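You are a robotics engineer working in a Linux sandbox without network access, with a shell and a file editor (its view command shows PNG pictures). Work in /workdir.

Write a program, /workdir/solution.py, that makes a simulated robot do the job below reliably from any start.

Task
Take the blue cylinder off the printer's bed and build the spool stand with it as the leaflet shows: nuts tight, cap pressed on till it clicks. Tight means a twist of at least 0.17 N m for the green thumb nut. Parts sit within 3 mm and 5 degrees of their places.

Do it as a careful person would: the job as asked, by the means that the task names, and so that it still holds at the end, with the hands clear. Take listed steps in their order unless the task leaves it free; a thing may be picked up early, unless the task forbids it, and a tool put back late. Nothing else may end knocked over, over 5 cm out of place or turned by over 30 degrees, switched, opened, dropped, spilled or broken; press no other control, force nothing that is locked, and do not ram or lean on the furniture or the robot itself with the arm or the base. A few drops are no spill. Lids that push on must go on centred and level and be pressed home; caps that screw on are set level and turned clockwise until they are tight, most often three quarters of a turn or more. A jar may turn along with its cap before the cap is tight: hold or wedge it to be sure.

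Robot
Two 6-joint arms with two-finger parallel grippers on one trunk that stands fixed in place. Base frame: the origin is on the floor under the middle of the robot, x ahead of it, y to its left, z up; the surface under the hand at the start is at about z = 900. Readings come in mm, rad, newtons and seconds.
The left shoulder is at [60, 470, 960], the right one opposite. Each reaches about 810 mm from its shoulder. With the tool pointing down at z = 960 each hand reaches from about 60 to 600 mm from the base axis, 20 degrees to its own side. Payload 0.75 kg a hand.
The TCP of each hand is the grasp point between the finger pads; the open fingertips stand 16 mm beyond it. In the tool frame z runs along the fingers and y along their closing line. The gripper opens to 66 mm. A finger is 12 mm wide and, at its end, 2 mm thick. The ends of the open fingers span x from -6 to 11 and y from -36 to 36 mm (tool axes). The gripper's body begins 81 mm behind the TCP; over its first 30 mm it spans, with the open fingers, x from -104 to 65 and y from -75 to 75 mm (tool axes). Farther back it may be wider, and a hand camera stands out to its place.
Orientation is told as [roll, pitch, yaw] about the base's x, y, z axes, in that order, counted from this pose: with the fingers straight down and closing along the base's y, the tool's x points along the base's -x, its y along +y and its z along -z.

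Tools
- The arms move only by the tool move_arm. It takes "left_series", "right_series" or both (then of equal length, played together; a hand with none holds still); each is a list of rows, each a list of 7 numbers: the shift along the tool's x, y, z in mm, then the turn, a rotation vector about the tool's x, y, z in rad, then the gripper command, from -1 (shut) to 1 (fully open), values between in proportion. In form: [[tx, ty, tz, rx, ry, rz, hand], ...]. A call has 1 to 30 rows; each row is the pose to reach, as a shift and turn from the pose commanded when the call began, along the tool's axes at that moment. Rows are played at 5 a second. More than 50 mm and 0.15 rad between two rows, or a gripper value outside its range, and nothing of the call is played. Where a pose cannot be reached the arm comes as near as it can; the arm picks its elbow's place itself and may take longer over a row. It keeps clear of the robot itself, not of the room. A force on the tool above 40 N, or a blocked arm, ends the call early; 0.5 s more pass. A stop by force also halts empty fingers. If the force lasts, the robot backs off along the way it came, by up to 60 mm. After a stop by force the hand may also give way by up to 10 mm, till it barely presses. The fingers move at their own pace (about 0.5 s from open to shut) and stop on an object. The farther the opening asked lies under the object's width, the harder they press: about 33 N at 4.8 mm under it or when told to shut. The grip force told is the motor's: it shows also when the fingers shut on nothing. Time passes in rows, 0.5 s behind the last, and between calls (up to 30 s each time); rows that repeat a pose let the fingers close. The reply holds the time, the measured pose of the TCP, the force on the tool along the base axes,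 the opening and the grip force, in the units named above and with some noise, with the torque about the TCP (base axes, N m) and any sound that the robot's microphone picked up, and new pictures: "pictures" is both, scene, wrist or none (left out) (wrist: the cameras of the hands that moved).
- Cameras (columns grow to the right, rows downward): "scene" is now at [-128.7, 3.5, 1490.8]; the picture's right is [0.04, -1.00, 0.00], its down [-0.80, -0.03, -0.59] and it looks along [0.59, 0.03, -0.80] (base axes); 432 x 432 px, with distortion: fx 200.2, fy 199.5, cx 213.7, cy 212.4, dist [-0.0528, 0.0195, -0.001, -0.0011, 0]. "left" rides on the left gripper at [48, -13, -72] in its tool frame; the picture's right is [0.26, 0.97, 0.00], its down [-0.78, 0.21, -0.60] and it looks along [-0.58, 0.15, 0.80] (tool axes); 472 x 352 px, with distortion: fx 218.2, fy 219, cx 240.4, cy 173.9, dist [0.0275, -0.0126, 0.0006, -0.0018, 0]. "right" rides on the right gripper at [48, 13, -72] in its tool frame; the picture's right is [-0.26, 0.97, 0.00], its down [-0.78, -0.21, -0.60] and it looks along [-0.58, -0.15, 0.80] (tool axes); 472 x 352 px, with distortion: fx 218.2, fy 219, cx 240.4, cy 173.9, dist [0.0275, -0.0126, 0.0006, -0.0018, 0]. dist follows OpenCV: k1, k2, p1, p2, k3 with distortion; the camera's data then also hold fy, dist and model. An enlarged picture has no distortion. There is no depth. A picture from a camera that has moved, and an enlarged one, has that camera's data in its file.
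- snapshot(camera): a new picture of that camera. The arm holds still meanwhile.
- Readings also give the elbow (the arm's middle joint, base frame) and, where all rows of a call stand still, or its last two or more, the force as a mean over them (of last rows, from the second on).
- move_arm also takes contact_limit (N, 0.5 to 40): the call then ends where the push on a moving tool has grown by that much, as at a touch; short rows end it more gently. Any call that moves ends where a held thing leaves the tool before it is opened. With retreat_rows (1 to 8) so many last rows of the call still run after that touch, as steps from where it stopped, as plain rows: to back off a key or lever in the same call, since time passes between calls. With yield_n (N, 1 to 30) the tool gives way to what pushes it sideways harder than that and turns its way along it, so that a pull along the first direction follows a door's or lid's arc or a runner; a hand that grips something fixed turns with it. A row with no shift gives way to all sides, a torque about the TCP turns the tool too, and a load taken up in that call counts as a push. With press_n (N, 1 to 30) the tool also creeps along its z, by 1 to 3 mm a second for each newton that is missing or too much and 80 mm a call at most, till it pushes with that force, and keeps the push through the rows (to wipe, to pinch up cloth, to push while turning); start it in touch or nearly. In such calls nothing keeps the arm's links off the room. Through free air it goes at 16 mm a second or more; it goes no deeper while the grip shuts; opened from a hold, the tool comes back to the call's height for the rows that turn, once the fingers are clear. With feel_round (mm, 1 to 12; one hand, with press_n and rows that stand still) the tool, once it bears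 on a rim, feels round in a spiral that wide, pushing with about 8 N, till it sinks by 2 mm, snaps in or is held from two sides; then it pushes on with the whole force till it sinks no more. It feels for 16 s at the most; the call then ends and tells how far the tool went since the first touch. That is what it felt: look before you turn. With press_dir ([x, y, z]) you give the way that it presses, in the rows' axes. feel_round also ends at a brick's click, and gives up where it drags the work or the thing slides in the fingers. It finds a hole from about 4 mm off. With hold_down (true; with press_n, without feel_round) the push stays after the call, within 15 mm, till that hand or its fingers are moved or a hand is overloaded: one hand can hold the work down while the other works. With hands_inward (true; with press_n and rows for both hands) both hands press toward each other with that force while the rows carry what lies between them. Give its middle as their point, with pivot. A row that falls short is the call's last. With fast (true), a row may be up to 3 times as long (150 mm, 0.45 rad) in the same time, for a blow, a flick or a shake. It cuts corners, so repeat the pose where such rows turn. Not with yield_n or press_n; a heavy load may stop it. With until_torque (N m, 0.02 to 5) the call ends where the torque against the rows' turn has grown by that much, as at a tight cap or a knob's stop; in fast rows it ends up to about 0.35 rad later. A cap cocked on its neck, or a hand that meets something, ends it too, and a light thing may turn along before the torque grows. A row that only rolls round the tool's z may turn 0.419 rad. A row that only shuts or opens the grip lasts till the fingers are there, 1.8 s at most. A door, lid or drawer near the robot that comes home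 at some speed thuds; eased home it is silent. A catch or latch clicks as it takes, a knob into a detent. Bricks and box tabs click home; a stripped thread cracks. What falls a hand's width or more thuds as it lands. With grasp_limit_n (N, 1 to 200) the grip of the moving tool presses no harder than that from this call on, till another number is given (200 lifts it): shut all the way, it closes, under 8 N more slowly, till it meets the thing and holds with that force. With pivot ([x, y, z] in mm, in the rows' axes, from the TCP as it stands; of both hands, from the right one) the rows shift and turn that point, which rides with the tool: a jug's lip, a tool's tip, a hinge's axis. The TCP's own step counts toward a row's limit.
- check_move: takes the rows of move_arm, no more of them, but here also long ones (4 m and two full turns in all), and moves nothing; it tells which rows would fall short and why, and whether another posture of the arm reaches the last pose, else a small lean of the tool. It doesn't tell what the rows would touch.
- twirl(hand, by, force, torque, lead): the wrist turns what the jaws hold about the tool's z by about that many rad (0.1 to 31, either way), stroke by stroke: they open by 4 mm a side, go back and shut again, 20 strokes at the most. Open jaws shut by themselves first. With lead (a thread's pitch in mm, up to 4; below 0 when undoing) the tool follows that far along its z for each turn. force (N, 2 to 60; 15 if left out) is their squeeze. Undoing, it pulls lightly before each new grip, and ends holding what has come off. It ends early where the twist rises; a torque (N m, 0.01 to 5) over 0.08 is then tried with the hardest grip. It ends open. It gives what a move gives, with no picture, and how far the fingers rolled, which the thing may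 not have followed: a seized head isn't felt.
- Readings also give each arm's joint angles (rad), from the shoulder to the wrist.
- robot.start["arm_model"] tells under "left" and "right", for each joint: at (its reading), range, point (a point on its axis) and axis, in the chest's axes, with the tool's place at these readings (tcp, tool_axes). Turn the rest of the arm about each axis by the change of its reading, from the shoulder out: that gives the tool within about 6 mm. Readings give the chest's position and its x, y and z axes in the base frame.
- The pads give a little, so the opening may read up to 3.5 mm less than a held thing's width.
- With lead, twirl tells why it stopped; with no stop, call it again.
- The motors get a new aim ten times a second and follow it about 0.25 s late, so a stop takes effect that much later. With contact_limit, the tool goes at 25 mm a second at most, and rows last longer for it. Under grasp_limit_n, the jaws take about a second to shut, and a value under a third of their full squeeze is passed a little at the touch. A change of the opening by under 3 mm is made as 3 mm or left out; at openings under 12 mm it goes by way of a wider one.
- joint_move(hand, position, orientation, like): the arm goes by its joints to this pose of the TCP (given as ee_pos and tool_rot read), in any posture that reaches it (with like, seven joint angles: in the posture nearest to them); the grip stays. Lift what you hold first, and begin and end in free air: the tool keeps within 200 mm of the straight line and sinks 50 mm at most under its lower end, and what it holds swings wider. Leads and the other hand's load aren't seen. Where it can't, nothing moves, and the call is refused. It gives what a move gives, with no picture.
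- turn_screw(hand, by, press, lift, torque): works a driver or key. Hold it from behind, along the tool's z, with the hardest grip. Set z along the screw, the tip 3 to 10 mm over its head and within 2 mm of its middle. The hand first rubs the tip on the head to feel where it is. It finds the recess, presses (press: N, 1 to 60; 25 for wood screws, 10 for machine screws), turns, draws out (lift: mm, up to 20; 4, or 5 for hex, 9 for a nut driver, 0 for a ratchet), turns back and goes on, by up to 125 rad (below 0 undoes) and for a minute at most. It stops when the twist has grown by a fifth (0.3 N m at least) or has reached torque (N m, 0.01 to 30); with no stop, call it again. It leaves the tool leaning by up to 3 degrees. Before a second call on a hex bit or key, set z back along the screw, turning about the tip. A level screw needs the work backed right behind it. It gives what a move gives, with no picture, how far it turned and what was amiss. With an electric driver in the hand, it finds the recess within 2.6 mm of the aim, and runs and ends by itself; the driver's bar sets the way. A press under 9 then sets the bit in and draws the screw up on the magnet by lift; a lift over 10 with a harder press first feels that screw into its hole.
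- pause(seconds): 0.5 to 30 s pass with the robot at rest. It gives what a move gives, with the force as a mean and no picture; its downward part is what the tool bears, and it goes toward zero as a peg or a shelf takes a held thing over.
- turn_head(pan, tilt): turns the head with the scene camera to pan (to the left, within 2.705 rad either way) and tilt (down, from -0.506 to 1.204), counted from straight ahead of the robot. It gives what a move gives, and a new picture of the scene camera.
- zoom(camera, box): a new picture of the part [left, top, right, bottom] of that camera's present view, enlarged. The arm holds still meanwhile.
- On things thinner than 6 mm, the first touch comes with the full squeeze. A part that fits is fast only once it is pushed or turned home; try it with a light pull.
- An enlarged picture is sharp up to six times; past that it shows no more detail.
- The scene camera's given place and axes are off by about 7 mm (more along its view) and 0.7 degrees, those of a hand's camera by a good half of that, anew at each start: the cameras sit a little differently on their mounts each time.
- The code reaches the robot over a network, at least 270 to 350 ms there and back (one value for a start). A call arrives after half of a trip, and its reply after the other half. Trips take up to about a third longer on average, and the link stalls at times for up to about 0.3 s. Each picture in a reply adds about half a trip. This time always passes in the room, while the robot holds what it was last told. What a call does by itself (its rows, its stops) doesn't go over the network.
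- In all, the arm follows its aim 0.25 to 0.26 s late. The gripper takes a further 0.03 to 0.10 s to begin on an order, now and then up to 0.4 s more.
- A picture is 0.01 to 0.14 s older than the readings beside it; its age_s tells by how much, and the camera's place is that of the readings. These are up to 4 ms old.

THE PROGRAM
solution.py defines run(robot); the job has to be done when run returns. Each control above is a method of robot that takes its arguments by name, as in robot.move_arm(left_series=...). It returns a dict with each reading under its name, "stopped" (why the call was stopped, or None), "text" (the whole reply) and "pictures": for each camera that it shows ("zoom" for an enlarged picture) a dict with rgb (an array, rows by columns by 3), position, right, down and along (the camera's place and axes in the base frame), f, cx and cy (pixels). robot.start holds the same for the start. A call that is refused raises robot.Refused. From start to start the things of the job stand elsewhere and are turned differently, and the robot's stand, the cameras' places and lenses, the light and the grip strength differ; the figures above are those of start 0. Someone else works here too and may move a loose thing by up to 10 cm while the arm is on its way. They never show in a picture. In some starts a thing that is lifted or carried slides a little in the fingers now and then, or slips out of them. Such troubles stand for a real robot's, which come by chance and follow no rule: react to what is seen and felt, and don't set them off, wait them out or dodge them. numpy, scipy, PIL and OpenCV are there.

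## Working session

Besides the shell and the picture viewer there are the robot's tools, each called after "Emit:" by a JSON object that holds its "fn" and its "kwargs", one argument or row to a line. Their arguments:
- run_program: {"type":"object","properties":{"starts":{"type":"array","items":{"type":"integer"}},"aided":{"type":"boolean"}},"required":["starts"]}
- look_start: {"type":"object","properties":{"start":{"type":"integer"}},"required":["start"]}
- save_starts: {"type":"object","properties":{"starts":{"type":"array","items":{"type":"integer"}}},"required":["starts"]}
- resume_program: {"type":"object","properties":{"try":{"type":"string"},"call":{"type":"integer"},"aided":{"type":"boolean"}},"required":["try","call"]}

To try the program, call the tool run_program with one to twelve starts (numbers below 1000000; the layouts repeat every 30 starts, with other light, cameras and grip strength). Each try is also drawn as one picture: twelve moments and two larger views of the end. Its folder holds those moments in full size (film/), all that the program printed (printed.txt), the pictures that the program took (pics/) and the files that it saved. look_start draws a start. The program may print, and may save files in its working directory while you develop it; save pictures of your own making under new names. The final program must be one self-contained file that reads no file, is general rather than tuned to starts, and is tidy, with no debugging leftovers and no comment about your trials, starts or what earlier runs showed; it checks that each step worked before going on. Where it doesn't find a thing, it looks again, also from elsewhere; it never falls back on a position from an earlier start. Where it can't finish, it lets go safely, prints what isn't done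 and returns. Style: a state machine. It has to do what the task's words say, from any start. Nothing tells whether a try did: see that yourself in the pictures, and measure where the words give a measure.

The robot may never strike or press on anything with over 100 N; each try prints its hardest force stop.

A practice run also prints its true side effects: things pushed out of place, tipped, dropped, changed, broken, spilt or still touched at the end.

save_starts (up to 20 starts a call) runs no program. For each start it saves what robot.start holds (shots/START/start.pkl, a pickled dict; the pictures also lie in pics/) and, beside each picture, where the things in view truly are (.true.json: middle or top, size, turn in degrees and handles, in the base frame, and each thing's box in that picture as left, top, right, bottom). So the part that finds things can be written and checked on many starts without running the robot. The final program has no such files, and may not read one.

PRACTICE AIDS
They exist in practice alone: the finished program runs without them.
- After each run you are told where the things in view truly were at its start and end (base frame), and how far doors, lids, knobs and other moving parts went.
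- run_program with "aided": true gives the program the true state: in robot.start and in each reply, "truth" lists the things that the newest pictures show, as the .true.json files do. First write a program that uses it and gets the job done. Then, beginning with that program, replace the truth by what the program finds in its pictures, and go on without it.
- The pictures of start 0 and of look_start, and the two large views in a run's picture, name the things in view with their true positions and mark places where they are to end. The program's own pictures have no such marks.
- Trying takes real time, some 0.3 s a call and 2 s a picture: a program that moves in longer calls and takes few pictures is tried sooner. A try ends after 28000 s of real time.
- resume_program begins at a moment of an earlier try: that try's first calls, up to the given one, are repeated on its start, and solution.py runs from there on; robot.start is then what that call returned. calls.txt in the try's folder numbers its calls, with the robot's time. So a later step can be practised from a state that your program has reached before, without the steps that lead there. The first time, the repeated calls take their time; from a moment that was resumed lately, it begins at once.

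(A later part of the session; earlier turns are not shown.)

```bash
cd /workdir && head -c 29000 src/70_job.py
```

```text
# ---------------------------------------------------------------- the job

@dataclass
class Step:
    """One picture of the leaflet. Heights are those of the part's underside over the bench.

    The part comes down from the top, meets the guide at the entry, slides down to where it lands,
    and is turned or pressed from there to its seat.
    """
    words: str
    kind: str
    guide: str
    top: float
    entry: float
    lands: float
    seat: float
    play: float
    x: float = 0.0
    part: str = None
    placed: bool = False
    done: bool = False

    @property
    def rise(self):
        return self.top + ARRIVAL - self.lands


SHAFT_TOP, HOVER, ARRIVAL = PLATE_TOP + CYLINDER_HEIGHT, 5.0, 14.0
NUT_SEAT, NUT_ROOM, THREAD_PITCH = PLATE_TOP + POST_HEIGHT, WIDTH["nut"] + 13, 1.0
TIGHT_TWIST, SLIP_TWIST_PER_NEWTON = 0.17, 0.011
IN_HAND = np.array([0.6, 0.6, 0.6, 0.015, 0.015, 0.015])
SLID = np.array([5, 5, 5, 0.12, 0.12, 0.12])
LANDED = np.array([1.5, 1.5, 3, 0.02, 0.02, 0.02])
HOLDS = [(x, y, PLATE_TOP) for x in (-76, -45, 45, 76) for y in (-42, 42)]
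CALIBRATION_LOOKS = ((0, 0.45, 250), (-0.9, 0.6, 170), (0, 0.2, 130), (0.9, 0.6, 170), (0, 0.65, 110))
SWINGS = (0.35, -0.35, 0.7, -0.7, 1.05, -1.05)
TRIES_PER_STEP = 10


class Job:
    """The state machine: each state is a method that returns the next one."""

    def __init__(self, robot):
        self.rig = Rig(robot)
        self.belief, self.arms, self.scout = self.rig.belief, self.rig.arms, Scout(self.rig)
        self.steps = [
            Step("cylinder in the ring", "cylinder", "base", 72, RING_TOP, PLATE_TOP, PLATE_TOP, 1.0),
            Step("clamp on the studs", "clamp", "base", 138, STUD_TOP, PLATE_TOP, PLATE_TOP, 0.6),
            Step("first nut tight", "nut", "base", 76, STUD_TOP, 52, NUT_SEAT, 0.6, -STUD_X),
            Step("second nut tight", "nut", "base", 76, STUD_TOP, 52, NUT_SEAT, 0.6, STUD_X),
            Step("bearing on the shaft", "bearing", "cylinder", SHAFT_TOP + HOVER, SHAFT_TOP, 64, 64, 1.0),
            Step("platter on the shaft", "platter", "cylinder", SHAFT_TOP + HOVER, SHAFT_TOP, 76, 76, 0.8),
            Step("cap pressed on", "cap", "cylinder", SHAFT_TOP + HOVER, SHAFT_TOP, 137.5, 135.5, 0.8)]
        self.step, self.arm, self.plan, self.heading = self.steps[0], self.arms["right"], None, 0
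        self.uncalibrated = list(self.arms.values())
        self.source, self.setbacks = np.eye(4), 0

    def run(self):
        state = self.survey
        while state:
            try:
                state = state()
            except Setback as setback:
                print(f"{self.step.words}: {setback}")
                self.setbacks += 1
                state = self.recover
            if state and self.setbacks >= TRIES_PER_STEP:
                state = self.finish

    # ---- states

    def survey(self):
        for arm in self.arms.values():
            arm.swing_to_rest()
        self.rig.face_table()
        self.scout.glance(["leaflet", "printer", "base", "platter", "clamp", "bearing", "cap", "nut a", "nut b",
                           "cylinder"])
        return self.choose

    def choose(self):
        """Picks the next step of the leaflet, with the part, arm and grip for it."""
        if self.step.done:
            if self.step is self.steps[-1]:
                return self.finish
            self.step, self.setbacks = next(step for step in self.steps if not step.done), 0
        step, self.rig.whim = self.step, max(self.setbacks - 1, 0)
        if self.missing():
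            return self.search
        if self.uncalibrated:
            return self.calibrate
        if self.arm.held:
            return self.bring
        if step.placed:
            return self.check
        self.plan = min(self.transfer(part, self.belief.pose(part)) for part in self.parts())
        if self.plan.cost == np.inf:
            self.plan = min(self.relay(part) for part in self.parts())
        if self.plan.cost == np.inf:
            self.belief.forget(self.parts()[0])
            raise Setback("no arm can get at the part")
        self.use(self.plan.side)
        return self.take

    def search(self):
        name = self.missing()
        if self.scout.find(name):
            return self.choose
        print(f"The {kind_of(name)} is nowhere to be seen.")
        return self.finish

    def calibrate(self):
        """Looks at the base from several sides, which tells the errors of an arm's joints and camera."""
        arm = self.use(self.uncalibrated[0].side)
        for look in CALIBRATION_LOOKS:
            pose = Room(self.rig, arm.side).vantage(self.belief.place("base"), *look)
            if pose is not None:
                arm.move(arm.solve(pose))
                if not self.belief.see(self.rig.views([arm.camera], ["base"]), "base"):
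                    arm.rest()
                    self.see_stand(self.rig.views([SCENE], ["base"]))
        self.uncalibrated.pop(0)
        return self.choose

    def take(self):
        """Goes at the part with two looks on the way, grips it and lifts it."""
        arm, plan, belief, part = self.arm, self.plan, self.belief, self.plan.part
        planned = plan.tool(belief.pose(part))
        arm.grip = jaw_room(part)
        arm.move(arm.solve(way_in(planned)))
        for distance in (22, 0):
            belief.loosen(part, NUDGED)
            seen = belief.see(self.rig.views([arm.camera], [part], 16), part, 3 * NUDGED) \
                or self.scout.find_nearby(part, [arm.camera, SCENE])
            if not seen or (apart(planned, grasp := plan.tool(belief.pose(part))) > (14, 0.2)).any():
                raise Setback("the part is no longer where it was")
            arm.glide(backed(grasp, distance), push=None if distance else 0)
        arm.settle(grasp, 1.5, 2.5, 2)
        arm.open_to(0)
        self.step.part = arm.held = part
        self.source, self.rig.clicked = belief.pose(part), False
        belief.loosen(part, NUDGED)
        belief.attach(part, arm.side)
        if not self.holds():
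            raise Setback("the fingers did not close on the part")
        for pose in way_out(arm.pose):
            arm.glide(pose)
        belief.loosen(part, 2 * IN_HAND)
        self.see_load(self.rig.views([arm.camera], [part]))
        return self.bring

    def bring(self):
        """Carries the part to the top of its guide."""
        arm, step = self.arm, self.step
        room = Room(self.rig, arm.side, ignore=[arm.held])
        ends = [arm.holding(pose) for pose in headings(arm.side, arm.held, self.seat(step.lands))]
        if self.off_axis() < 25 and self.height() < step.top:
            arm.glide(raised(arm.pose, step.top - self.height()))
        _, self.heading = room.best([(end, raised(end, step.rise)) for end in ends], arm.opening + 8)
        if self.heading is None:
            return self.set_aside
        arm.move(arm.solve(self.carrying(step.top + ARRIVAL)))
        return self.fit

    def fit(self):
        """Lines the part up with its guide, lowers it and lets it go."""
        arm, step = self.arm, self.step
        if step.top > step.entry + HOVER:
            self.line_up(step.top, 2.0)
            arm.glide(self.carrying(step.entry + HOVER + 2))
        self.line_up(step.entry + HOVER, step.play)
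        if self.lower() > max(step.entry - 3, step.lands + 6):
            raise Setback("the part does not go onto its guide")
        self.let_go()
        step.placed = True
        return self.check

    def check(self):
        """Measures whether the part has come to lie where it should."""
        step, belief, part = self.step, self.belief, self.step.part
        views = self.rig.views([SCENE, self.arm.camera], self.stand() + [part])
        if part == "clamp":
            belief.put("cylinder", "base", frame(UP * PLATE_TOP), (0.7, 0.7, 0.2, 0.003, 0.003, 0.003))
        self.see_stand(views)
        left_at = belief.relative(part, "base")[0]
        for guess in (inverse(belief.pose("base")) @ self.seat(step.lands), left_at):
            belief.put(part, "base", guess, LANDED)
            if belief.see(views, part, 2 * LANDED):
                break
        else:
            step.placed = False
            belief.forget(part)
            raise Setback("the part is not on the stand")
        if self.off_axis() > 3.5 or self.height() > step.lands + 3 or tilt_of(belief.pose(part)) > 0.06:
            step.placed = False
            belief.attach(part, None)
            raise Setback("the part has not gone down to its place")
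        if step.lands > step.seat:
            return self.steady if step.kind == "nut" else self.press
        belief.pin(part, step.guide, self.seat(step.seat), (2 * step.play, 2 * step.play, 0.2, 0.003, 0.003))
        step.done = True
        return self.choose

    def steady(self):
        """Brings one hand to the nut, while the other holds the base down so that it cannot turn along."""
        self.plan = plan_stroke(self.rig, self.step.part)
        if self.plan.cost == np.inf:
            raise Setback("no arm has room to turn the nut")
        arm, helper = self.arms[self.plan.side], self.arms[OTHER[self.plan.side]]
        postures = [arm.solve(self.at_nut(turn)) for turn in np.linspace(0, self.plan.sweep, 7)]
        hold = plan_press(self.rig, helper.side, "base", HOLDS, postures=postures)
        if hold.cost < np.inf:
            touch = hold.tool(self.belief.pose("base"))
            helper.grip = 0
            helper.move(helper.solve(raised(touch, 35)))
            helper.glide(raised(touch, 4))
            helper.glide(touch, pace=4, push=12)
        else:
            helper.rest()
        self.arm, arm.grip = arm, NUT_ROOM
        arm.move(arm.solve(backed(self.at_nut(self.plan.sweep / 2), 40)))
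        self.see_nut()
        arm.glide(self.at_nut(self.plan.sweep / 2))
        self.stroke_back()
        return self.spin

    def spin(self):
        """Runs the nut down its stud in long strokes until it is just short of its seat."""
        gap, advance = self.see_nut()[0], self.plan.sweep / (2 * np.pi) * THREAD_PITCH
        while (strokes := int(min(gap - 0.5, 1.9) / advance)) > 0:
            for _ in range(strokes):
                self.stroke(0, self.plan.sweep, 0)
                self.stroke_back()
            expected, gap = gap - strokes * advance, self.see_nut()[0]
            if gap > expected + 1.2:
                raise Setback("the nut does not run down its stud")
            gap = (gap + expected) / 2
        return self.tighten

    def tighten(self):
        """Turns on in short strokes until the nut's ribs stand still under the slipping pads.

        A stroke moves a free nut on by some ribs and a half, and the next one meets the ribs as they were left.
        The twist is read against a stroke with open jaws. Where the joints' friction hides it,
        a further slipping stroke has to prove it.
        """
        sweep = RIB * (np.clip(self.plan.sweep // RIB, 2, 4) - 0.5)
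        twists, ribs, gaps = [], [], []
        for jaws, start in zip([NUT_ROOM] + [0] * 20, itertools.cycle((0, RIB / 2))):
            self.stroke(start, sweep, jaws)
            twists.append(self.twist())
            slip_twist = SLIP_TWIST_PER_NEWTON * self.arm.reading("gripper_force")
            self.stroke_back(RIB / 2 - start)
            for series, value in zip((gaps, ribs), self.see_nut()):
                series.append(value)
            still = len(list(itertools.takewhile(lambda turn: abs(wrapped(turn, RIB)) < RIB / 6, np.diff(ribs[::-1]))))
            twist = max(max(twists[-5:]) - twists[0], slip_twist * (still > 3))
            if still > 2 and twist > TIGHT_TWIST and np.mean(gaps[-3:]) < 1.3:
                break
        else:
            raise Setback("the nut does not get tight")
        self.step.done = True
        self.stroke_back(self.plan.sweep / 2)
        for arm in self.arms.values():
            if not arm.resting:
                arm.back_off()
        self.scout.clear_view()
        return self.choose

    def press(self):
        """Presses on the cap with the shut fingertips; where it cocks instead of clicking, nearer to its high side."""
        step, belief = self.step, self.belief
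        self.plan = min(plan_press(self.rig, side, step.part, [UP * CAP_HEIGHT], [step.part, "cylinder", OTHER[side]])
                        for side in SIDES)
        if self.plan.cost == np.inf:
            raise Setback("no arm can get at the cap")
        arm = self.use(self.plan.side)
        arm.grip = FULL_OPENING
        arm.move(arm.solve(raised(self.plan.tool(belief.pose(step.part)), 35)))
        self.see_cap()
        touch = self.plan.tool(belief.pose(step.part))
        for _ in range(4):
            arm.glide(raised(touch, 7), jaws=0)
            arm.settle(raised(touch, 6), 1.0)
            self.bear_down(touch)
            if self.rig.clicked:
                break
            arm.glide(raised(touch, 7))
            touch = frame(np.clip(-30 * belief.pose(step.part)[:3, 2], (-3, -3, 0), (3, 3, 0))) @ touch
        arm.glide(raised(touch, 35))
        arm.open_to(FULL_OPENING)
        return self.inspect

    def inspect(self):
        """Measures whether the cap sits home; one that has clicked without going down is taken off again."""
        step, gap = self.step, self.see_cap()
        if not self.rig.clicked:
            raise Setback("the cap has not clicked")
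        if gap > 0.7 or tilt_of(self.belief.pose(step.part)) > 0.07:
            step.placed = False
            self.belief.attach(step.part, None)
            raise Setback("the cap does not sit home")
        step.done = True
        return self.choose

    def set_aside(self):
        """Puts the part down on the bench, if it can be done so that an arm can take it from there to the stand."""
        arm, part = self.arm, self.arm.held
        neatly = ([arm.holding(pose) for pose in headings(arm.side, part, layover)]
                  for layover in self.layovers(part, self.source))
        anyhow = ([arm.grounded(tool_pose(spot, heading_to(arm.side, spot), lean)) for lean in LOW_LEANS]
                  for spot in self.scout.bare_spots(40))
        for ends in itertools.chain(neatly, anyhow):
            cost, best = Room(self.rig, arm.side, [part]).best([(end, raised(end, 35)) for end in ends], jaw_room(part))
            if cost < AWKWARD:
                break
        else:
            raise Setback("there is no place to set the part down")
        arm.move(arm.solve(raised(ends[best], 35)))
        self.see_load(self.rig.views([arm.camera], [part]))
        arm.glide(raised(arm.grounded(ends[best]), -1.5), pace=6, push=0)
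        self.let_go()
        self.belief.forget(part)
        self.setbacks += 1
        return self.choose

    def recover(self):
        """After a setback: goes on with a part that is still in the hand or grips it anew, or else clears the hand."""
        arm = self.arm
        if SCENE not in self.belief.local:
            return self.survey
        if arm.held and self.holds():
            return self.choose if self.setbacks % 3 else self.set_aside
        if arm.held:
            self.step.placed = self.off_axis() < 25
            self.belief.attach(arm.held, None)
            if not self.step.placed:
                self.belief.forget(arm.held)
            arm.held = None
        for arm in (arm, self.arms[OTHER[arm.side]]):
            if not arm.resting:
                arm.open_to(max(arm.opening + 10, arm.grip))
                arm.back_off()
        self.scout.clear_view()
        return self.choose

    def finish(self):
        """Puts down what is still held, takes the hands away and tells what is not done."""
        for action in [self.set_aside] * bool(self.arm.held) + [arm.rest for arm in self.arms.values()]:
            try:
                action()
            except Setback as setback:
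                print(f"Clearing up: {setback}")
        undone = [step.words for step in self.steps if not step.done]
        print("Not done: " + ", ".join(undone) if undone else "The spool stand is built.")

    # ---- parts and places

    def stand(self):
        return ["base"] + [name for name in self.belief.things() if self.belief.parent[name] == "base"]

    def wanted(self):
        """The names of the parts that would do for this step."""
        names = ("nut a", "nut b") if self.step.kind == "nut" else (self.step.kind,)
        return [self.step.part] if self.step.part else [name for name in names if name not in self.stand()]

    def parts(self):
        return [name for name in self.wanted() if name in self.belief.things()]

    def missing(self):
        needed = ["base"] + ["printer"] * (self.step.kind == "cylinder") + self.wanted()[:1] * (not self.parts())
        return next((name for name in needed if name not in self.belief.things()), None)

    def seat(self, height):
        """The upright pose at this height on the axis of the step's guide."""
        guide = self.belief.pose(self.step.guide)
        place = carry(guide, (self.step.x, 0, TABLE_Z + height - guide[2, 3]))
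        return frame(place) @ turned(z=bearing_of(guide[:, 0]))

    def height(self):
        return self.belief.place(self.step.part)[2] - TABLE_Z

    def off_axis(self):
        return length(self.belief.place(self.step.part) - self.seat(self.height())[:3, 3])

    def transfer(self, part, source):
        return plan_transfer(self.rig, part, source, self.seat(self.step.lands), self.step.rise)

    def relay(self, part):
        """A plan for taking a part that cannot go straight to its seat to a layover on the bench."""
        source = self.belief.pose(part)
        plans = (plan_transfer(self.rig, part, source, layover, 35) for layover in self.layovers(part, source))
        return min(itertools.islice((plan for plan in plans if plan.cost < np.inf), 3), default=Plan())

    def layovers(self, part, source):
        """Poses on the bench, at a part's source or on bare spots, from which an arm can take it to its seat."""
        shape, others = shape_of(part), [name for name in self.belief.things() if name != part]
        spots = [(*carry(source, shape.middle)[:2], TABLE_Z)]
        spots += self.scout.bare_spots(length(shape.skin[:, :2]).max() + 20)
        for tilt, spot in itertools.product((0, ON_SIDE) if ON_SIDE in shape.tilts else (0,), spots):
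            for turn in np.arange(8 if tilt else 1 if shape.round else 4) * np.pi / 4:
                pose = frame(spot) @ turned(z=bearing_of(source[:, 0]) + turn) @ shape.lying(tilt)
                if all(self.belief.distance(name, carry(pose, shape.skin)).min() > 5 for name in others) \
                        and self.transfer(part, pose).cost < np.inf:
                    yield pose

    def see_stand(self, views):
        """Measures the stand anew, and finds it again if it has been pushed."""
        self.belief.loosen("base", NUDGED / 4)
        if not any([self.belief.see(views, name) for name in self.stand()]) \
                and not self.belief.see(views, "base", 3 * NUDGED) and not self.scout.find_nearby("base", [SCENE]):
            raise Setback("the stand is out of sight")

    def see_load(self, views):
        """Whether the views show the part in the hand, which may have slid or swung round between the pads."""
        belief, part = self.belief, self.arm.held
        held = belief.local[part]
        belief.loosen(part, IN_HAND)
        if belief.see(views, part, SLID):
            return True
        for swing in SWINGS + (0,):
            belief.put(part, self.arm.side, frame(5 * UP) @ turned(y=swing) @ frame(-5 * UP) @ held, SLID)
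            if belief.see(views, part):
                return True
        return False

    def see_part_and_stand(self):
        views = self.rig.views([self.arm.camera, SCENE], self.stand() + [self.arm.held])
        if not self.see_load(views):
            raise Setback("the part in the hand cannot be made out")
        self.see_stand(views)

    def see_cap(self):
        """Measures how far the cap stands over its seat."""
        self.belief.loosen("cap", (1.5, 1.5, 2, 0.06, 0.06, 0))
        self.belief.loosen("base", NUDGED / 2)
        views = self.rig.views([self.arm.camera], self.stand())
        if not {name: self.belief.see(views, name) for name in self.stand()}["cap"]:
            raise Setback("the cap cannot be made out")
        return self.height() - self.step.seat

    # ---- handling

    def use(self, side):
        """Makes this arm the working one, with the other out of its way."""
        for arm in self.arms.values():
            if arm.side != side:
                arm.rest()
        self.arm = self.arms[side]
        return self.arm

    def holds(self):
        return -4.5 < self.arm.opening - WIDTH[kind_of(self.arm.held)] < 2

    def carrying(self, height):
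        """The pose of the tool that holds the part upright on the axis of its seat."""
        return self.arm.holding(headings(self.arm.side, self.arm.held, self.seat(height))[self.heading])

    def line_up(self, height, play):
        arm = self.arm
        for _ in range(3):
            self.see_part_and_stand()
            shift, turn = apart(arm.pose, self.carrying(self.height()))
            if shift > 25 or turn > 0.2:
                raise Setback("the part and the stand are far out of line")
            arm.settle(self.carrying(height), play)
            if shift < 3 + play and turn < 0.04:
                break

    def lower(self):
        """Lowers the part in stages, circling under a light push where it catches; gives the height it gets to."""
        arm, step = self.arm, self.step
        first, last = step.entry - 7, step.lands + (2 if step.kind == "cap" else -2)
        stages = [step.entry + HOVER, *np.linspace(first, last, 1 + int(np.ceil((first - last) / 12)))]
        for above, below in zip(stages, stages[1:]):
            goal, through = self.carrying(below), max(below + 4, step.lands + 2.5)
            arm.glide(goal, self.carrying(above), pace=5, push=0)
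            for radius in (0.8, 1.6, 2.6):
                if self.height() > through:
                    ring = [frame(shift) @ goal for shift in circle(radius, 0, 10)]
                    arm.follow([arm.solve(pose) for pose in ring + ring[:1] + [goal]], push=0)
            if self.height() > through:
                arm.glide(self.carrying(self.height()), push=0)
                break
        return self.height()

    def let_go(self):
        arm = self.arm
        self.belief.attach(arm.held, None)
        arm.held = None
        arm.open_to(arm.opening + 13)
        arm.back_off()

    def bear_down(self, touch):
        """Pushes straight down on the cap, harder and harder, until it clicks or cocks."""
        arm, goal = self.arm, touch
        for force in (2, 7, 11, 15, 19, 22):
            arm.glide(goal, pace=4, push=force)
            if self.rig.clicked or arm.reading("ft_force")[2] > 28:
                return
            self.see_cap()
            if tilt_of(self.belief.pose("cap")) > 0.1:
                return
            drift = (arm.pose - touch)[:2, 3]
            goal = frame((*(goal[:2, 3] - 0.6 * drift), arm.pose[2, 3] - 1), touch[:3, :3])

    def at_nut(self, turn):
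        return self.plan.tool(self.belief.pose(self.step.part), turn)

    def stroke(self, start, sweep, jaws):
        """Sets the jaws and swings the hand clockwise about the nut's axis."""
        arm = self.arm
        arm.settle(self.at_nut(start), 2.2, 2.5, 2)
        turns = start + np.linspace(0, sweep, 2 + int(sweep / 0.135))[1:]
        arm.follow([arm.solve(self.at_nut(turn)) for turn in turns], push=0 if jaws else 1.5, jaws=jaws)
        if arm.opening < WIDTH["nut"] - 5:
            raise Setback("the fingers have lost the nut")

    def stroke_back(self, to=0.0):
        arm, middle = self.arm, self.plan.sweep / 2
        now = middle + wrapped(bearing_of(self.at_nut(middle)[:, 1]) - bearing_of(arm.pose[:, 1]))
        turns = np.linspace(now, to, 2 + int(abs(now - to) / 0.24))[1:]
        arm.follow([arm.solve(self.at_nut(turn)) for turn in turns], jaws=NUT_ROOM, fast=True)

    def twist(self):
        """The torque on the hand about the nut's axis in N m, with the friction of the joints in it."""
        arm = self.arm
        lever = (arm.pose[:3, 3] - self.belief.place(self.step.part)) / 1000
        return (arm.reading("wrist_torque") + np.cross(lever, arm.reading("ft_force")))[2]

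    def see_nut(self):
        """Measures how far the nut still stands over its seat, and how its ribs are turned on the base."""
        belief, nut = self.belief, self.step.part
        belief.loosen("base", NUDGED / 2)
        belief.loosen(nut, (0.1, 0.1, 1, 0.005, 0.005, 0))
        views = list(filter(None, [self.rig.view(self.arm.camera, carry(belief.pose(nut), circle(45, -20, 8)))]))
        belief.see(views, "base")
        belief.see(views, "clamp")
        if not belief.see(views, nut, LANDED):
            raise Setback("the nut cannot be made out")
        pose = frame(belief.place(nut), belief.pose("base")[:3, :3])
        return self.height() - self.step.seat, rib_angle(views[0], inverse(belief.pose(self.arm.camera)) @ pose)


def run(robot):
    Job(robot).run()
```

```bash
cd /workdir && tail -c +29001 src/70_job.py; cat dev/tset.py dev/mkset.py dev/trelay.py dev/drop.py dev/tfall.py
```

```text
"""python3 tset.py kind[,kind] [odd] : astray discovery on the collected views"""
from rep import *
import collections
S=[o for o in pickle.load(open('/tmp/set.pkl','rb')) if o['kind'] in sys.argv[1].split(',') and (o['odd'] or len(sys.argv)<3)]
C={};res=collections.defaultdict(list);t0=time.time();errs=[]
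for o in S:
    if o['run'] not in C: C={o['run']:views(o['run'])}
    b,v=restore(*C[o['run']][o['n']]);name=o['kind'];sh=shape_of(name);mid=(0,0,sh.skin[:,2].max()/2)
    if name=='nut':
        name=min(('nut a','nut b'),key=lambda k:length(b.place(k)-o['c']) if k in b.local else 30)
    cam=b.pose(v.camera);b.forget(name)
    ray=np.linspace(o['c'],cam[:3,3],200)[8:]
    if not v.sees(carry(inverse(cam),o['c'][None]))[0] or min(b.distance(k,ray).min() for k in b.things() if k!='printer')<0: continue
    ok=b.discover([v],name,(o['c'][:2]-110,o['c'][:2]+110),TABLE_Z,True)
    tag=f"{o['run']}:{o['n']}{o['cam']}"
    if not ok: res[o['kind'],'miss'].append(f"{tag}({o['tilt']},r{o['rad']:.0f})");continue
    e=carry(b.pose(name),mid)-o['c'];t=np.degrees(tilt_of(b.pose(name)))
    if name=='bearing' and o['tilt']>170: o['tilt']=180-o['tilt']
    if length(e)>14 or abs(t-o['tilt'])>12: res[o['kind'],'wrong'].append(f"{tag}({o['tilt']}>{t:.0f},{length(e):.0f}mm,r{o['rad']:.0f})")
    else: res[o['kind'],'ok'].append(tag)
for k in sorted(res): print(k,len(res[k]),*(res[k] if k[1]!='ok' else []))
print(f'{(time.time()-t0)/len(S):.2f}s each')
"""collects (run, call, name, truth) for views in which a loose part lies at rest -> /tmp/set.pkl"""
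from rep import *
from track import entries
out=[]
for r in sorted(glob.glob('/workdir/runs/02[0-9]_start*')):
    run=os.path.basename(r);key=f"{int(run[:3])}_{run.split('start')[1]}";V=views(key);seen={}
    for n,name,kw,d in entries(run):
        if name=='state': state=kw['state'];kind=kw['steps'][kw['step']]['kind']
        if d.get('truth'): truth=d['truth']
        if name=='view' and state in('search','take'):
            b=kw['belief']
            if any(p in SIDES and kind_of(k) in GRIPS for k,p in b['parent'].items()): continue
            B=Belief();B.__dict__.update(b);p=V[n][0];cam=inverse(B.pose(kw['camera']))
            for t in truth:
                c=np.array(t['centre'])
                if t['name']!=TN[kind] or c[2]>(945 if kind!='cylinder' else 975): continue
                x=carry(cam,c);px=x[:2]/x[2]*p['f']+(p['cx'],p['cy']);size=np.array((432,432) if kw['camera']==SCENE else (472,352));rad=length(shape_of(kind).skin-shape_of(kind).middle).max()*p['f']/x[2]
                if x[2]>0 and (px>rad*.5).all() and (px<size-rad*.5).all():
                    odd=(t.get('tilt') or 0)>4 or c[2]>900+shape_of(kind).skin[:,2].max()/2+5
                    if odd or state=='search' or rad<45: out.append(dict(run=key,n=n,kind=kind,c=c,tilt=t.get('tilt') or 0,odd=odd,cam=kw['camera'][0],rad=rad))
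pickle.dump(out,open('/tmp/set.pkl','wb'))
import collections;print(sorted(collections.Counter((o['kind'],o['odd'] and int(round(o['tilt']/15)*15),o['cam']=='s') for o in out).items(),key=str))
from st import *
from tplan import scene,sh
run='20_2'
L=[(n,kw['state'],kw['step']) for n,name,kw,_ in load(rundir(run)) if name=='state']
n=[n for n,s,k in L if s=='take' and k==1][0]
def fake_spots(self,radius):
    spots=np.array([(x, y, TABLE_Z) for x in range(300, 521, 20) for y in range(-240, 241, 20)]);chosen=[]
    for spot in sorted(spots, key=lambda spot: max(length(spot - SHOULDER[side]) for side in SIDES)):
        if all(length(spot - other) > 70 for other in chosen) and all(self.belief.distance(name, spot) > radius for name in self.belief.things()): chosen.append(spot)
    return chosen
Scout.bare_spots=fake_spots
part,tilt=sys.argv[1].replace('_',' '),float(sys.argv[2])
for s in map(int,sys.argv[3:]):
    out=[];t0=time.time()
    for hd in (0,np.pi/2,np.pi,-np.pi/2):
        j=job_at(run,n);r=scene(s);vars(j.belief).update({k:v for k,v in vars(r.belief).items() if k not in('read',)})
        b=j.belief
        for k in SIDES: b.read[k]=REST[k]
        if part!='cylinder': b.put('cylinder','base',frame(UP*14),RESTING)
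        j.step=next(x for x in j.steps if x.kind==kind_of(part))
        P=b.pose(part)
        if part=='cylinder': P=frame((*fake_spots(j.scout,70)[0],))
        b.put(part,None,P@turned(z=hd)@shape_of(part).lying(tilt),RESTING)
        p=j.transfer(part,b.pose(part))
        if p.cost<np.inf: out.append(sh(p))
        else: out.append('relay:'+sh(j.relay(part)))
    print(s,int(time.time()-t0),*out,flush=True)


# ======== DEV: sabotage drops
import os,zlib
def _seed(): return zlib.crc32(repr(LOG.start['left_ee_pos']).encode()+repr(LOG.start['right_ft_force']).encode()+SALT.encode())
DROPPED=set();RNG=[]
SALT='a';SKIP_NUTS=True
ODDS=dict(cylinder=.4,clamp=.4,nut=1,bearing=1,platter=1,cap=1)
_bring=Job.bring;_play=Arm.play;ARMED=[]
def bring(self):
    if not RNG: RNG.append(np.random.default_rng(_seed()))
    key=self.step.words
    if key not in DROPPED:
        DROPPED.add(key)
        if RNG[0].random()<ODDS[self.step.kind]: ARMED.append(int(RNG[0].integers(2,8)))
    try: return _bring(self)
    finally: ARMED.clear()
Job.bring=bring
def play(self,poses,**o):
    if not ARMED: return _play(self,poses,**o)
    k=min(ARMED.pop(),len(poses)-3);batch=poses[:k+3]
    rows=[[*map(float,to_twist(inverse(self.command)@p)),-1.0 if i<k else min(1.0,2*(self.opening+14)/FULL_OPENING-1)] for i,p in enumerate(batch)]
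    self.conclude(self.rig.call('move_arm',**{self.side+'_series':rows}),batch[-1])
    self.rig.call('pause',seconds=1.0)
    _play(self,[self.command]*2)
    kind=kind_of(self.held)
    msg=[(*map(int,t['centre']),t.get('tilt')) for t in LOG.truth if t['name']==TN[kind]]
    T('DROP',kind,k,self.pose[:3,3],msg);print('DROP',kind,int(self.pose[2,3]),*msg,end=' ')
    raise Setback('x')
Arm.play=play
_steady=Job.steady
def steady(self):
    if not SKIP_NUTS: return _steady(self)
    T('NUTPLACED',[(*map(int,t['centre']),t.get('tilt')) for t in LOG.truth if 'nut' in t['name']])
    self.step.done=True;return self.choose
Job.steady=steady
_finish=Job.finish
def finish(self):
    _finish(self)
    if not self.step.done and self.step.kind not in('cylinder','cap') and not self.arm.held:
        print('SKIP',self.step.words);self.step.done=True;self.setbacks=0;return self.choose
    print('END',[(t['name'].split()[-1],int(t['centre'][2]),t.get('tilt')) for t in LOG.truth if t['name'] in TN.values() and t.get('tilt')])
Job.finish=finish
"""python3 tfall.py RUN name call... : astray discovery in logged views"""
from rep import *
from track import entries
V=views(sys.argv[1]);name=sys.argv[2].replace('_',' ');ims=[]
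import core
old=core.fit_shape
def spy(view,shape,guess,spread,others=()):
    f=old(view,shape,guess,spread,others);w=CAM@f.pose
    if f.quality>.45: print(f'     tilt {np.degrees(tilt_of(CAM@guess)):.0f}->{np.degrees(tilt_of(w)):.0f} q{f.quality:.2f} s{f.share:.2f} c{f.contrast:.0f}',carry(w,shape.middle).round())
    return f
if os.environ.get('V'): core.fit_shape=spy
for n in map(int,sys.argv[3:]):
    b,v=restore(*V[n]);t=time.time();CAM=b.pose(v.camera)
    ok=b.discover([v],name,BENCH.region,TABLE_Z,True)
    print(n,v.camera[0],ok,(carry(b.pose(name),shape_of(name).middle),round(np.degrees(tilt_of(b.pose(name))))) if ok else '',f'{time.time()-t:.1f}s')
    im=draw(b,v,[name] if ok else ['base'],1);cv2.putText(im,str(n),(2,14),0,.5,(0,255,255));ims.append(im)
mont(ims,'/tmp/m.png',min(len(ims),int(os.environ.get('COLS',3))))
```

```bash
cd /workdir && cat src/10_geometry.py src/50_arm.py
```

```text
"""Builds the spool stand: cylinder, clamp, two nuts, bearing, platter, cap.

The outlines of the parts are fitted to the pictures, and one Kalman filter turns the fits into
the places of the parts together with the errors of the joints and cameras. A state machine plans,
makes and checks one step of the leaflet after the other. Lengths are in mm, angles in rad.
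"""
import copy
import itertools
import re
from dataclasses import dataclass, field

import cv2
import numpy as np
from scipy.spatial.distance import cdist
from scipy.spatial.transform import Rotation

TABLE_Z = 900.0
SIDES, OTHER = ("left", "right"), {"left": "right", "right": "left"}
UP = np.array([0.0, 0.0, 1.0])


class Setback(Exception):
    """A step did not work out, and the state machine has to take stock."""


# ---------------------------------------------------------------- poses

def frame(place=(0, 0, 0), axes=None):
    pose = np.eye(4)
    pose[:3, 3] = place
    if axes is not None:
        pose[:3, :3] = axes
    return pose


def turned(x=0.0, y=0.0, z=0.0):
    """The pose that is turned by this rotation vector."""
    return frame(axes=cv2.Rodrigues(np.array([x, y, z], float))[0])


def raised(pose, height):
    return frame(UP * height) @ pose


def inverse(pose):
    return frame(-pose[:3, :3].T @ pose[:3, 3], pose[:3, :3].T)


def carry(pose, points):
    return np.asarray(points) @ pose[:3, :3].T + pose[:3, 3]


def from_twist(twist):
    return frame(twist[:3]) @ turned(*twist[3:])


def to_twist(pose):
    return np.r_[pose[:3, 3], Rotation.from_matrix(pose[:3, :3]).as_rotvec()]


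def blend(start, end, share):
    return start @ from_twist(share * to_twist(inverse(start) @ end))


def apart(start, end):
    """How far, and by how much of a turn, two poses differ."""
    return length(to_twist(inverse(start) @ end).reshape(2, 3))


def adjoint(pose):
    """Takes a small twist from the pose's own axes to those of its parent."""
    axes = pose[:3, :3]
    return np.block([[axes, np.cross(pose[:3, 3], axes.T).T], [np.zeros((3, 3)), axes]])


def bearing_of(vector):
    return float(np.arctan2(vector[1], vector[0]))


def tilt_of(pose):
    return float(np.arccos(np.clip(pose[2, 2], -1, 1)))


def wrapped(angle, period=2 * np.pi):
    return (angle + period / 2) % period - period / 2


def length(vectors):
    return np.linalg.norm(vectors, axis=-1)


def circle(radius, height, count):
    angles = np.arange(count) * 2 * np.pi / count
    return np.c_[radius * np.cos(angles), radius * np.sin(angles), np.full(count, float(height))]


# ---------------------------------------------------------------- the arm's build

SHOULDER = {"left": np.array([60.0, 470.0, 960.0]), "right": np.array([60.0, -470.0, 960.0])}
UPPER_ARM, FOREARM, HAND, ELBOW_CRANK = 305.85, 300.0, 199.71, 0.196
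JOINT_AXIS = (2, 1, 1, 2, 1, 2)
JOINT_LOW = np.array([-2.9, -1.6, 0.52, -1.42, -1.6, -2.85])
JOINT_HIGH = np.array([2.9, 1.17, 2.85, 1.42, 2.08, 2.85])
FULL_OPENING, FINGERTIP = 66.0, 16.0


def link_frames(side, q):
    """The frames of waist, shoulder, elbow, forearm, wrist and tool."""
    waist = frame(SHOULDER[side]) @ turned(z=q[0])
    shoulder = waist @ turned(y=q[1])
    elbow = shoulder @ frame(UPPER_ARM * np.array([np.sin(ELBOW_CRANK), 0, np.cos(ELBOW_CRANK)])) @ turned(y=q[2])
    forearm = elbow @ frame(UP * FOREARM) @ turned(z=q[3])
    wrist = forearm @ turned(y=q[4])
    return waist, shoulder, elbow, forearm, wrist, wrist @ frame(UP * HAND) @ turned(z=q[5])


def tool_at(side, q):
    return link_frames(side, q)[-1]


def joint_twists(side, q):
    """How each joint moves the tool, as twists about the base's origin."""
    return np.array([np.r_[np.cross(link[:3, 3], link[:3, axis]), link[:3, axis]]
                     for link, axis in zip(link_frames(side, q), JOINT_AXIS)]).T


def joints_for(side, pose):
    """The joint angles for a pose of the tool, or None where it is out of reach."""
    wrist = pose[:3, 3] - HAND * pose[:3, 2] - SHOULDER[side]
    span = length(wrist)
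    cosine = (span ** 2 - UPPER_ARM ** 2 - FOREARM ** 2) / (2 * UPPER_ARM * FOREARM)
    if abs(cosine) > 0.985:
        return None
    bend = np.arccos(cosine)
    upper = np.arccos(wrist[2] / span) - np.arctan2(FOREARM * np.sin(bend), UPPER_ARM + FOREARM * cosine)
    rest = (turned(z=bearing_of(wrist)) @ turned(y=upper + bend))[:3, :3].T @ pose[:3, :3]
    roll = np.arctan(rest[1, 2] * rest[0, 2] / max(rest[0, 2] ** 2, 0.0025))
    rest = turned(z=-roll)[:3, :3] @ rest
    if abs(rest[1, 2]) > 0.02:
        return None
    return np.array([bearing_of(wrist), upper - ELBOW_CRANK, bend + ELBOW_CRANK, roll,
                     np.arctan2(rest[0, 2], rest[2, 2]), np.arctan2(rest[1, 0], rest[1, 1])])


def tool_pose(place, heading, lean):
    """Fingers that close level and across the heading, and lean from straight down towards it."""
    return frame(place) @ turned(z=heading) @ turned(y=np.pi - lean)


def heading_to(side, place):
    return bearing_of(np.asarray(place)[:2] - SHOULDER[side][:2])


def camera_mount(side):
    sign = 1 if side == "left" else -1
    axes = [[0.256 * sign, 0.9667, 0], [-0.7757, 0.2055 * sign, -0.5967], [-0.5768, 0.1528 * sign, 0.8025]]
    return frame((48.2, -12.9 * sign, -72), Rotation.from_matrix(np.transpose(axes)).as_matrix())


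FINGER_BALLS = np.array([(x * sign, y, z, radius) for sign in (-1, 1) for x, y, z, radius in (
    (3, 1, 12, 4), (5, 3, 3, 5), (6, 5, -8, 7), (8, 7, -21, 9), (10, 9, -36, 12), (11, 10, -53, 13),
    (10, 10, -70, 13))], float)
PALM_BALLS = np.array([(x, y, -97, 16) for x in (-13, 13) for y in range(-60, 61, 20)]
                      + [(x, y, z, 22) for x, z in ((-83, -103), (-52, -116)) for y in (-13, 13)]
                      + [(51, y, -78, 14) for y in (-13, 13)]
                      + [(0, 0, z, 36) for z in (-135, -168, -200)], float)


def finger_faces(opening):
    """For each finger the planes (normal, offset) that bound it, in the tool's frame."""
    half = opening / 2
    faces = np.array([(0, 0, 1, FINGERTIP + 1.5), (1, 0, 0.295, 12.5), (-1, 0, 0.295, 12.5),
                      (0, -1, 0, -half), (0, 1, 0.29, half + 9.5), (0, 0, -1, 75)])
    return faces, faces * (1, -1, 1, 1)


def body_balls(side, q, opening):
    """Balls (x, y, z, radius) that cover the fingers first, then the hand and the arm."""
    _, shoulder, elbow, forearm, _, tool = link_frames(side, q)
    finger = FINGER_BALLS + (0, opening / 2, 0, 0)
    hand = np.vstack([finger, finger * (1, -1, 1, 1), PALM_BALLS])
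    return np.vstack([
        np.c_[carry(tool, hand[:, :3]), hand[:, 3]],
        np.c_[carry(forearm, [(-5, 0, -35), (-8, 0, -70)]), np.full(2, 40)],
        np.c_[carry(elbow, np.arange(0, 201, 33)[:, None] * UP), np.full(7, 30)],
        np.c_[np.linspace(shoulder[:3, 3], elbow[:3, 3], 6), np.full(6, 42)]])


# ---------------------------------------------------------------- driving the robot

JOINT_SIGNS = {"left": np.array([-1, 1, 1, -1, 1, -1]), "right": np.ones(6)}
STIFFNESS = 1000 * np.array([43.0, 265.0, 227.0, 10.4, 37.0, 10.4])
ROWS_PER_CALL = 30
SCENE = "scene camera"
REST = {"left": np.array([-2.0, -0.12, 1.6, 0, 1.66, 0]), "right": np.array([-0.75, -0.25, 1.65, 0, 1.74, 0])}


def motor_lead(q, way):
    """How far each motor must be aimed past its angle against weight and friction, going this way."""
    hand = np.sin(q[1] + q[2] + q[4])
    arm = np.sin(q[1] + ELBOW_CRANK) + 0.65 * np.sin(q[1] + q[2]) + 0.15 * hand
    sag = np.array([0, -2.5 - 17.5 * arm, -6.5, 9 * np.sin(q[3]) * np.sin(q[4]), -2.7 * hand, 0])
    return (sag + way * np.array([3, 5.5 + 11 * arm, 8, 2.5, 3.4, 3.2])) / 1000


class Arm:
    """Drives one arm along true joint angles, aiming each motor ahead by what sag and friction take."""

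    def __init__(self, rig, side):
        self.rig, self.belief, self.side, self.camera = rig, rig.belief, side, side + " camera"
        self.sag_trim, self.friction_trim = np.zeros(6), np.zeros(6)
        self.command, self.adrift = self.read_pose(), False
        self.grip = FULL_OPENING
        self.held = None

    def reading(self, name):
        return np.array(self.rig.reply[f"{self.side}_{name}"], float)

    def read_pose(self):
        return frame(self.reading("ee_pos"), Rotation.from_euler("xyz", self.reading("tool_rot")).as_matrix()) \
            @ turned(y=np.pi)

    def read_joints(self):
        """The joint readings, sharpened by the finer reading of the tool's place."""
        q = np.delete(self.reading("joint angles"), 2) * JOINT_SIGNS[self.side]
        tool = tool_at(self.side, q)
        weights = np.array([10, 10, 10, 2000, 2000, 2000])
        slopes = weights[:, None] * adjoint(inverse(tool)) @ joint_twists(self.side, q)
        misses = weights * to_twist(inverse(tool) @ self.read_pose())
        return q + np.linalg.solve(slopes.T @ slopes + 2000 ** 2 * np.eye(6), slopes.T @ misses)

    @property
    def joints(self):
        return self.belief.joints(self.side)

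    @property
    def pose(self):
        return self.belief.pose(self.side)

    @property
    def opening(self):
        return float(self.reading("opening"))

    def holding(self, pose):
        """The pose of the tool that has its part at this pose, spun so that the jaws close across it."""
        hold = inverse(self.belief.local[self.held])
        spin = np.pi / 2 - bearing_of(hold[:, 1])
        return pose @ turned(z=spin if shape_of(self.held).round else spin - wrapped(spin, np.pi)) @ hold

    def grounded(self, pose):
        """The pose of the tool, lowered or raised until its part or a finger touches the bench."""
        balls = FINGER_BALLS[:, :3] + (0, self.opening / 2, 4)
        part = carry(self.belief.local[self.held], shape_of(self.held).rims)
        return raised(pose, TABLE_Z - carry(pose, np.vstack([part, balls, balls * (1, -1, 1)]))[:, 2].min())

    def solve(self, pose):
        q = joints_for(self.side, pose @ inverse(self.belief.local[self.side]))
        if q is None:
            raise Setback(f"a pose is out of the {self.side} arm's reach")
        return q

    def aim(self, q, way):
        return q - self.belief.zero[self.side] + motor_lead(q, way) + self.sag_trim + way * self.friction_trim

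    def conclude(self, reply, command):
        """Notes what the motors now aim at; after a stop that has to be guessed from where the arm is."""
        why = reply["stopped"] or ("out of reach" in reply["text"] and "a row was out of reach")
        self.command = tool_at(self.side, self.aim(self.joints, 0)) if why else command
        if why:
            for arm in self.rig.arms.values():
                arm.adrift = True
            raise Setback(f"the {self.side} arm: {why}")

    def play(self, poses, **options):
        """Sends commanded poses as rows."""
        for first in range(0, len(poses), ROWS_PER_CALL):
            batch = poses[first:first + ROWS_PER_CALL]
            rows = [[*map(float, to_twist(inverse(self.command) @ pose)), 2 * self.grip / FULL_OPENING - 1]
                    for pose in batch]
            self.conclude(self.rig.call("move_arm", **{self.side + "_series": rows}, **options), batch[-1])

    def open_to(self, opening):
        self.grip = min(opening, FULL_OPENING)
        self.play([self.command] * 2)

    def follow(self, path, pace=30.0, push=None, jaws=None, **options):
        """Sets the jaws, then goes through joint angles at a pace in mm a row.

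        In touch with something it pushes down with so many newtons; in free air it learns from what it misses.
        """
        here, poses = self.joints, [self.command] * (1 if jaws is None else 2)
        self.grip = self.grip if jaws is None else min(jaws, FULL_OPENING)
        for q in path:
            way = np.clip((q - here) / 0.0008, -1, 1)
            here = np.where(abs(way) == 1, q, here)
            load = -(push or 0) * np.r_[UP, np.cross(tool_at(self.side, q)[:3, 3], UP)]
            give = load @ joint_twists(self.side, q) / STIFFNESS
            start, end = poses[-1], tool_at(self.side, self.aim(q, way) + give)
            shift, turn = apart(start, end)
            count = int(max(shift / pace, turn / (0.3 if options.get("fast") else 0.148))) + 1
            poses += [blend(start, end, (k + 1) / count) for k in range(count)]
        self.play(poses[1:] + poses[-1:] * (push is None), **options)
        if push is None and path[-1][2] > 0.9 and not self.adrift:
            short = 0.15 * np.clip(path[-1] - self.joints, -0.005, 0.005) * (abs(way) == 1)
            self.sag_trim = np.clip(self.sag_trim + short, -0.009, 0.009)
            self.friction_trim = np.clip(self.friction_trim + way * short, -0.006, 0.006)

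    def glide(self, goal, start=None, pace=15.0, **options):
        """Moves the tool along a straight line."""
        start = self.pose if start is None else start
        count = int(apart(start, goal)[0] / (0.9 * pace)) + 1
        self.follow([self.solve(blend(start, goal, (k + 1) / count)) for k in range(count)], pace, **options)

    def settle(self, goal, across, upright=2.5, tries=4):
        """Corrects the tool's pose until it is that near to the goal."""
        for _ in range(tries):
            miss = self.pose[:3, 3] - goal[:3, 3]
            if length(miss[:2]) < across and abs(miss[2]) < upright and apart(goal, self.pose)[1] < across / 40:
                break
            self.glide(goal)

    def swing_to_rest(self):
        """Lets the robot go there by its joints, after which the motors' aim is known exactly."""
        aim = self.aim(REST[self.side], 0)
        pose = tool_at(self.side, aim)
        angles = Rotation.from_matrix((pose @ turned(y=np.pi))[:3, :3]).as_euler("xyz")
        like = np.insert(aim * JOINT_SIGNS[self.side], 2, 0)
        self.conclude(self.rig.call("joint_move", hand=self.side, position=pose[:3, 3].tolist(),
                                    orientation=angles.tolist(), like=like.tolist()), pose)
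        self.adrift, self.sag_trim = False, np.zeros(6)

    def path(self, corners):
        """Joint angles from here through these corners; the forearm is rolled level where the wrist is straight."""
        steps = (0.07, 0.07, 0.11, 0.12, 0.12, 0.12)
        path = np.vstack([np.linspace(a, b, 2 + int((abs(b - a) / steps).max()))[1:]
                          for a, b in zip([self.joints] + corners, corners)])
        reads = path[:-1] - self.belief.zero[self.side]
        roll = reads[:, 3] * np.clip((0.4 - abs(reads[:, 4])) / 0.25, 0, 1)
        path[:-1] += np.outer(roll, (0, 0, 0, -1, 0, 1))
        return path

    def move(self, goal):
        """Takes the arm to these joint angles by a way that is clear of all known things."""
        self.follow(Room(self.rig, self.side, load=self.held).route(goal), pace=48)

    @property
    def resting(self):
        return abs(self.joints - REST[self.side]).max() < 0.2

    def rest(self):
        if self.adrift or not self.resting:
            self.move(REST[self.side])
            self.swing_to_rest()

    def back_off(self):
        poses = (backed(self.pose, distance) for distance in (50, 35, 20))
        self.glide(next((pose for pose in poses if joints_for(self.side, backed(pose, 5)) is not None), self.pose))


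class Rig:
    """The robot with its arms and cameras, and the belief that they feed."""

    def __init__(self, robot):
        self.robot, self.reply, self.belief = robot, robot.start, Belief()
        self.arms = {side: Arm(self, side) for side in SIDES}
        self.lenses = {name: View(name, picture) for name, picture in robot.start["pictures"].items()}
        self.clicked, self.whim = False, 0.0
        self.note(robot.start)

    def note(self, reply):
        self.reply = reply
        self.clicked |= bool(re.search("heard:.*(snap|click)", reply.get("text", "")))
        for side, arm in self.arms.items():
            self.belief.arm_moved(side, arm.read_joints())
        return reply

    def call(self, control, **arguments):
        try:
            return self.note(getattr(self.robot, control)(**arguments))
        except self.robot.Refused as refusal:
            raise Setback(f"{control} was refused: {refusal}") from refusal

    def face_table(self):
        picture = self.call("turn_head", pan=0.0, tilt=0.7)["pictures"]["scene"]
        axes = Rotation.from_matrix(np.transpose([picture[axis] for axis in ("right", "down", "along")]))
        self.belief.put(SCENE, None, frame(picture["position"], axes.as_matrix()), (5, 5, 8, 0.01, 0.01, 0.01))

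    def view(self, camera, points, margin=12.0):
        """An enlarged picture of these points, or None if the camera does not face them."""
        lens, to_camera = self.lenses[kind_of(camera)], inverse(self.belief.pose(camera))
        points = carry(to_camera, points)
        if not lens.sees(points).any():
            return None
        pixels = np.vstack([lens.pixels(points + (k, k, 0)) for k in (-margin, margin)]).clip(0, lens.size)
        half = lens.size * np.clip((np.ptp(pixels, axis=0) / lens.size).max(), 1 / 6, 1) / 2
        middle = np.clip((pixels.min(0) + pixels.max(0)) / 2, half, lens.size - half)
        box = [int(round(edge)) for edge in (*(middle - half), *(middle + half))]
        picture = self.robot.zoom(camera=kind_of(camera), box=box)["pictures"]["zoom"]
        balls, wedges = [], []
        for arm in self.arms.values():
            hand = to_camera @ arm.pose
            for faces in finger_faces(arm.opening):
                normals = faces[:, :3] @ hand[:3, :3].T
                wedges.append(np.c_[normals, faces[:, 3] + normals @ hand[:3, 3]])
            if arm.camera != camera:
                balls.append(body_balls(arm.side, arm.joints, arm.opening)[2 * len(FINGER_BALLS):])
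        balls = np.vstack(balls)
        return View(camera, picture, np.c_[carry(to_camera, balls[:, :3]), balls[:, 3] + 5], wedges)

    def views(self, cameras, names, margin=12.0):
        points = np.vstack([carry(self.belief.pose(name), shape_of(name).skin) for name in names])
        return list(filter(None, (self.view(camera, points, margin) for camera in cameras)))
```

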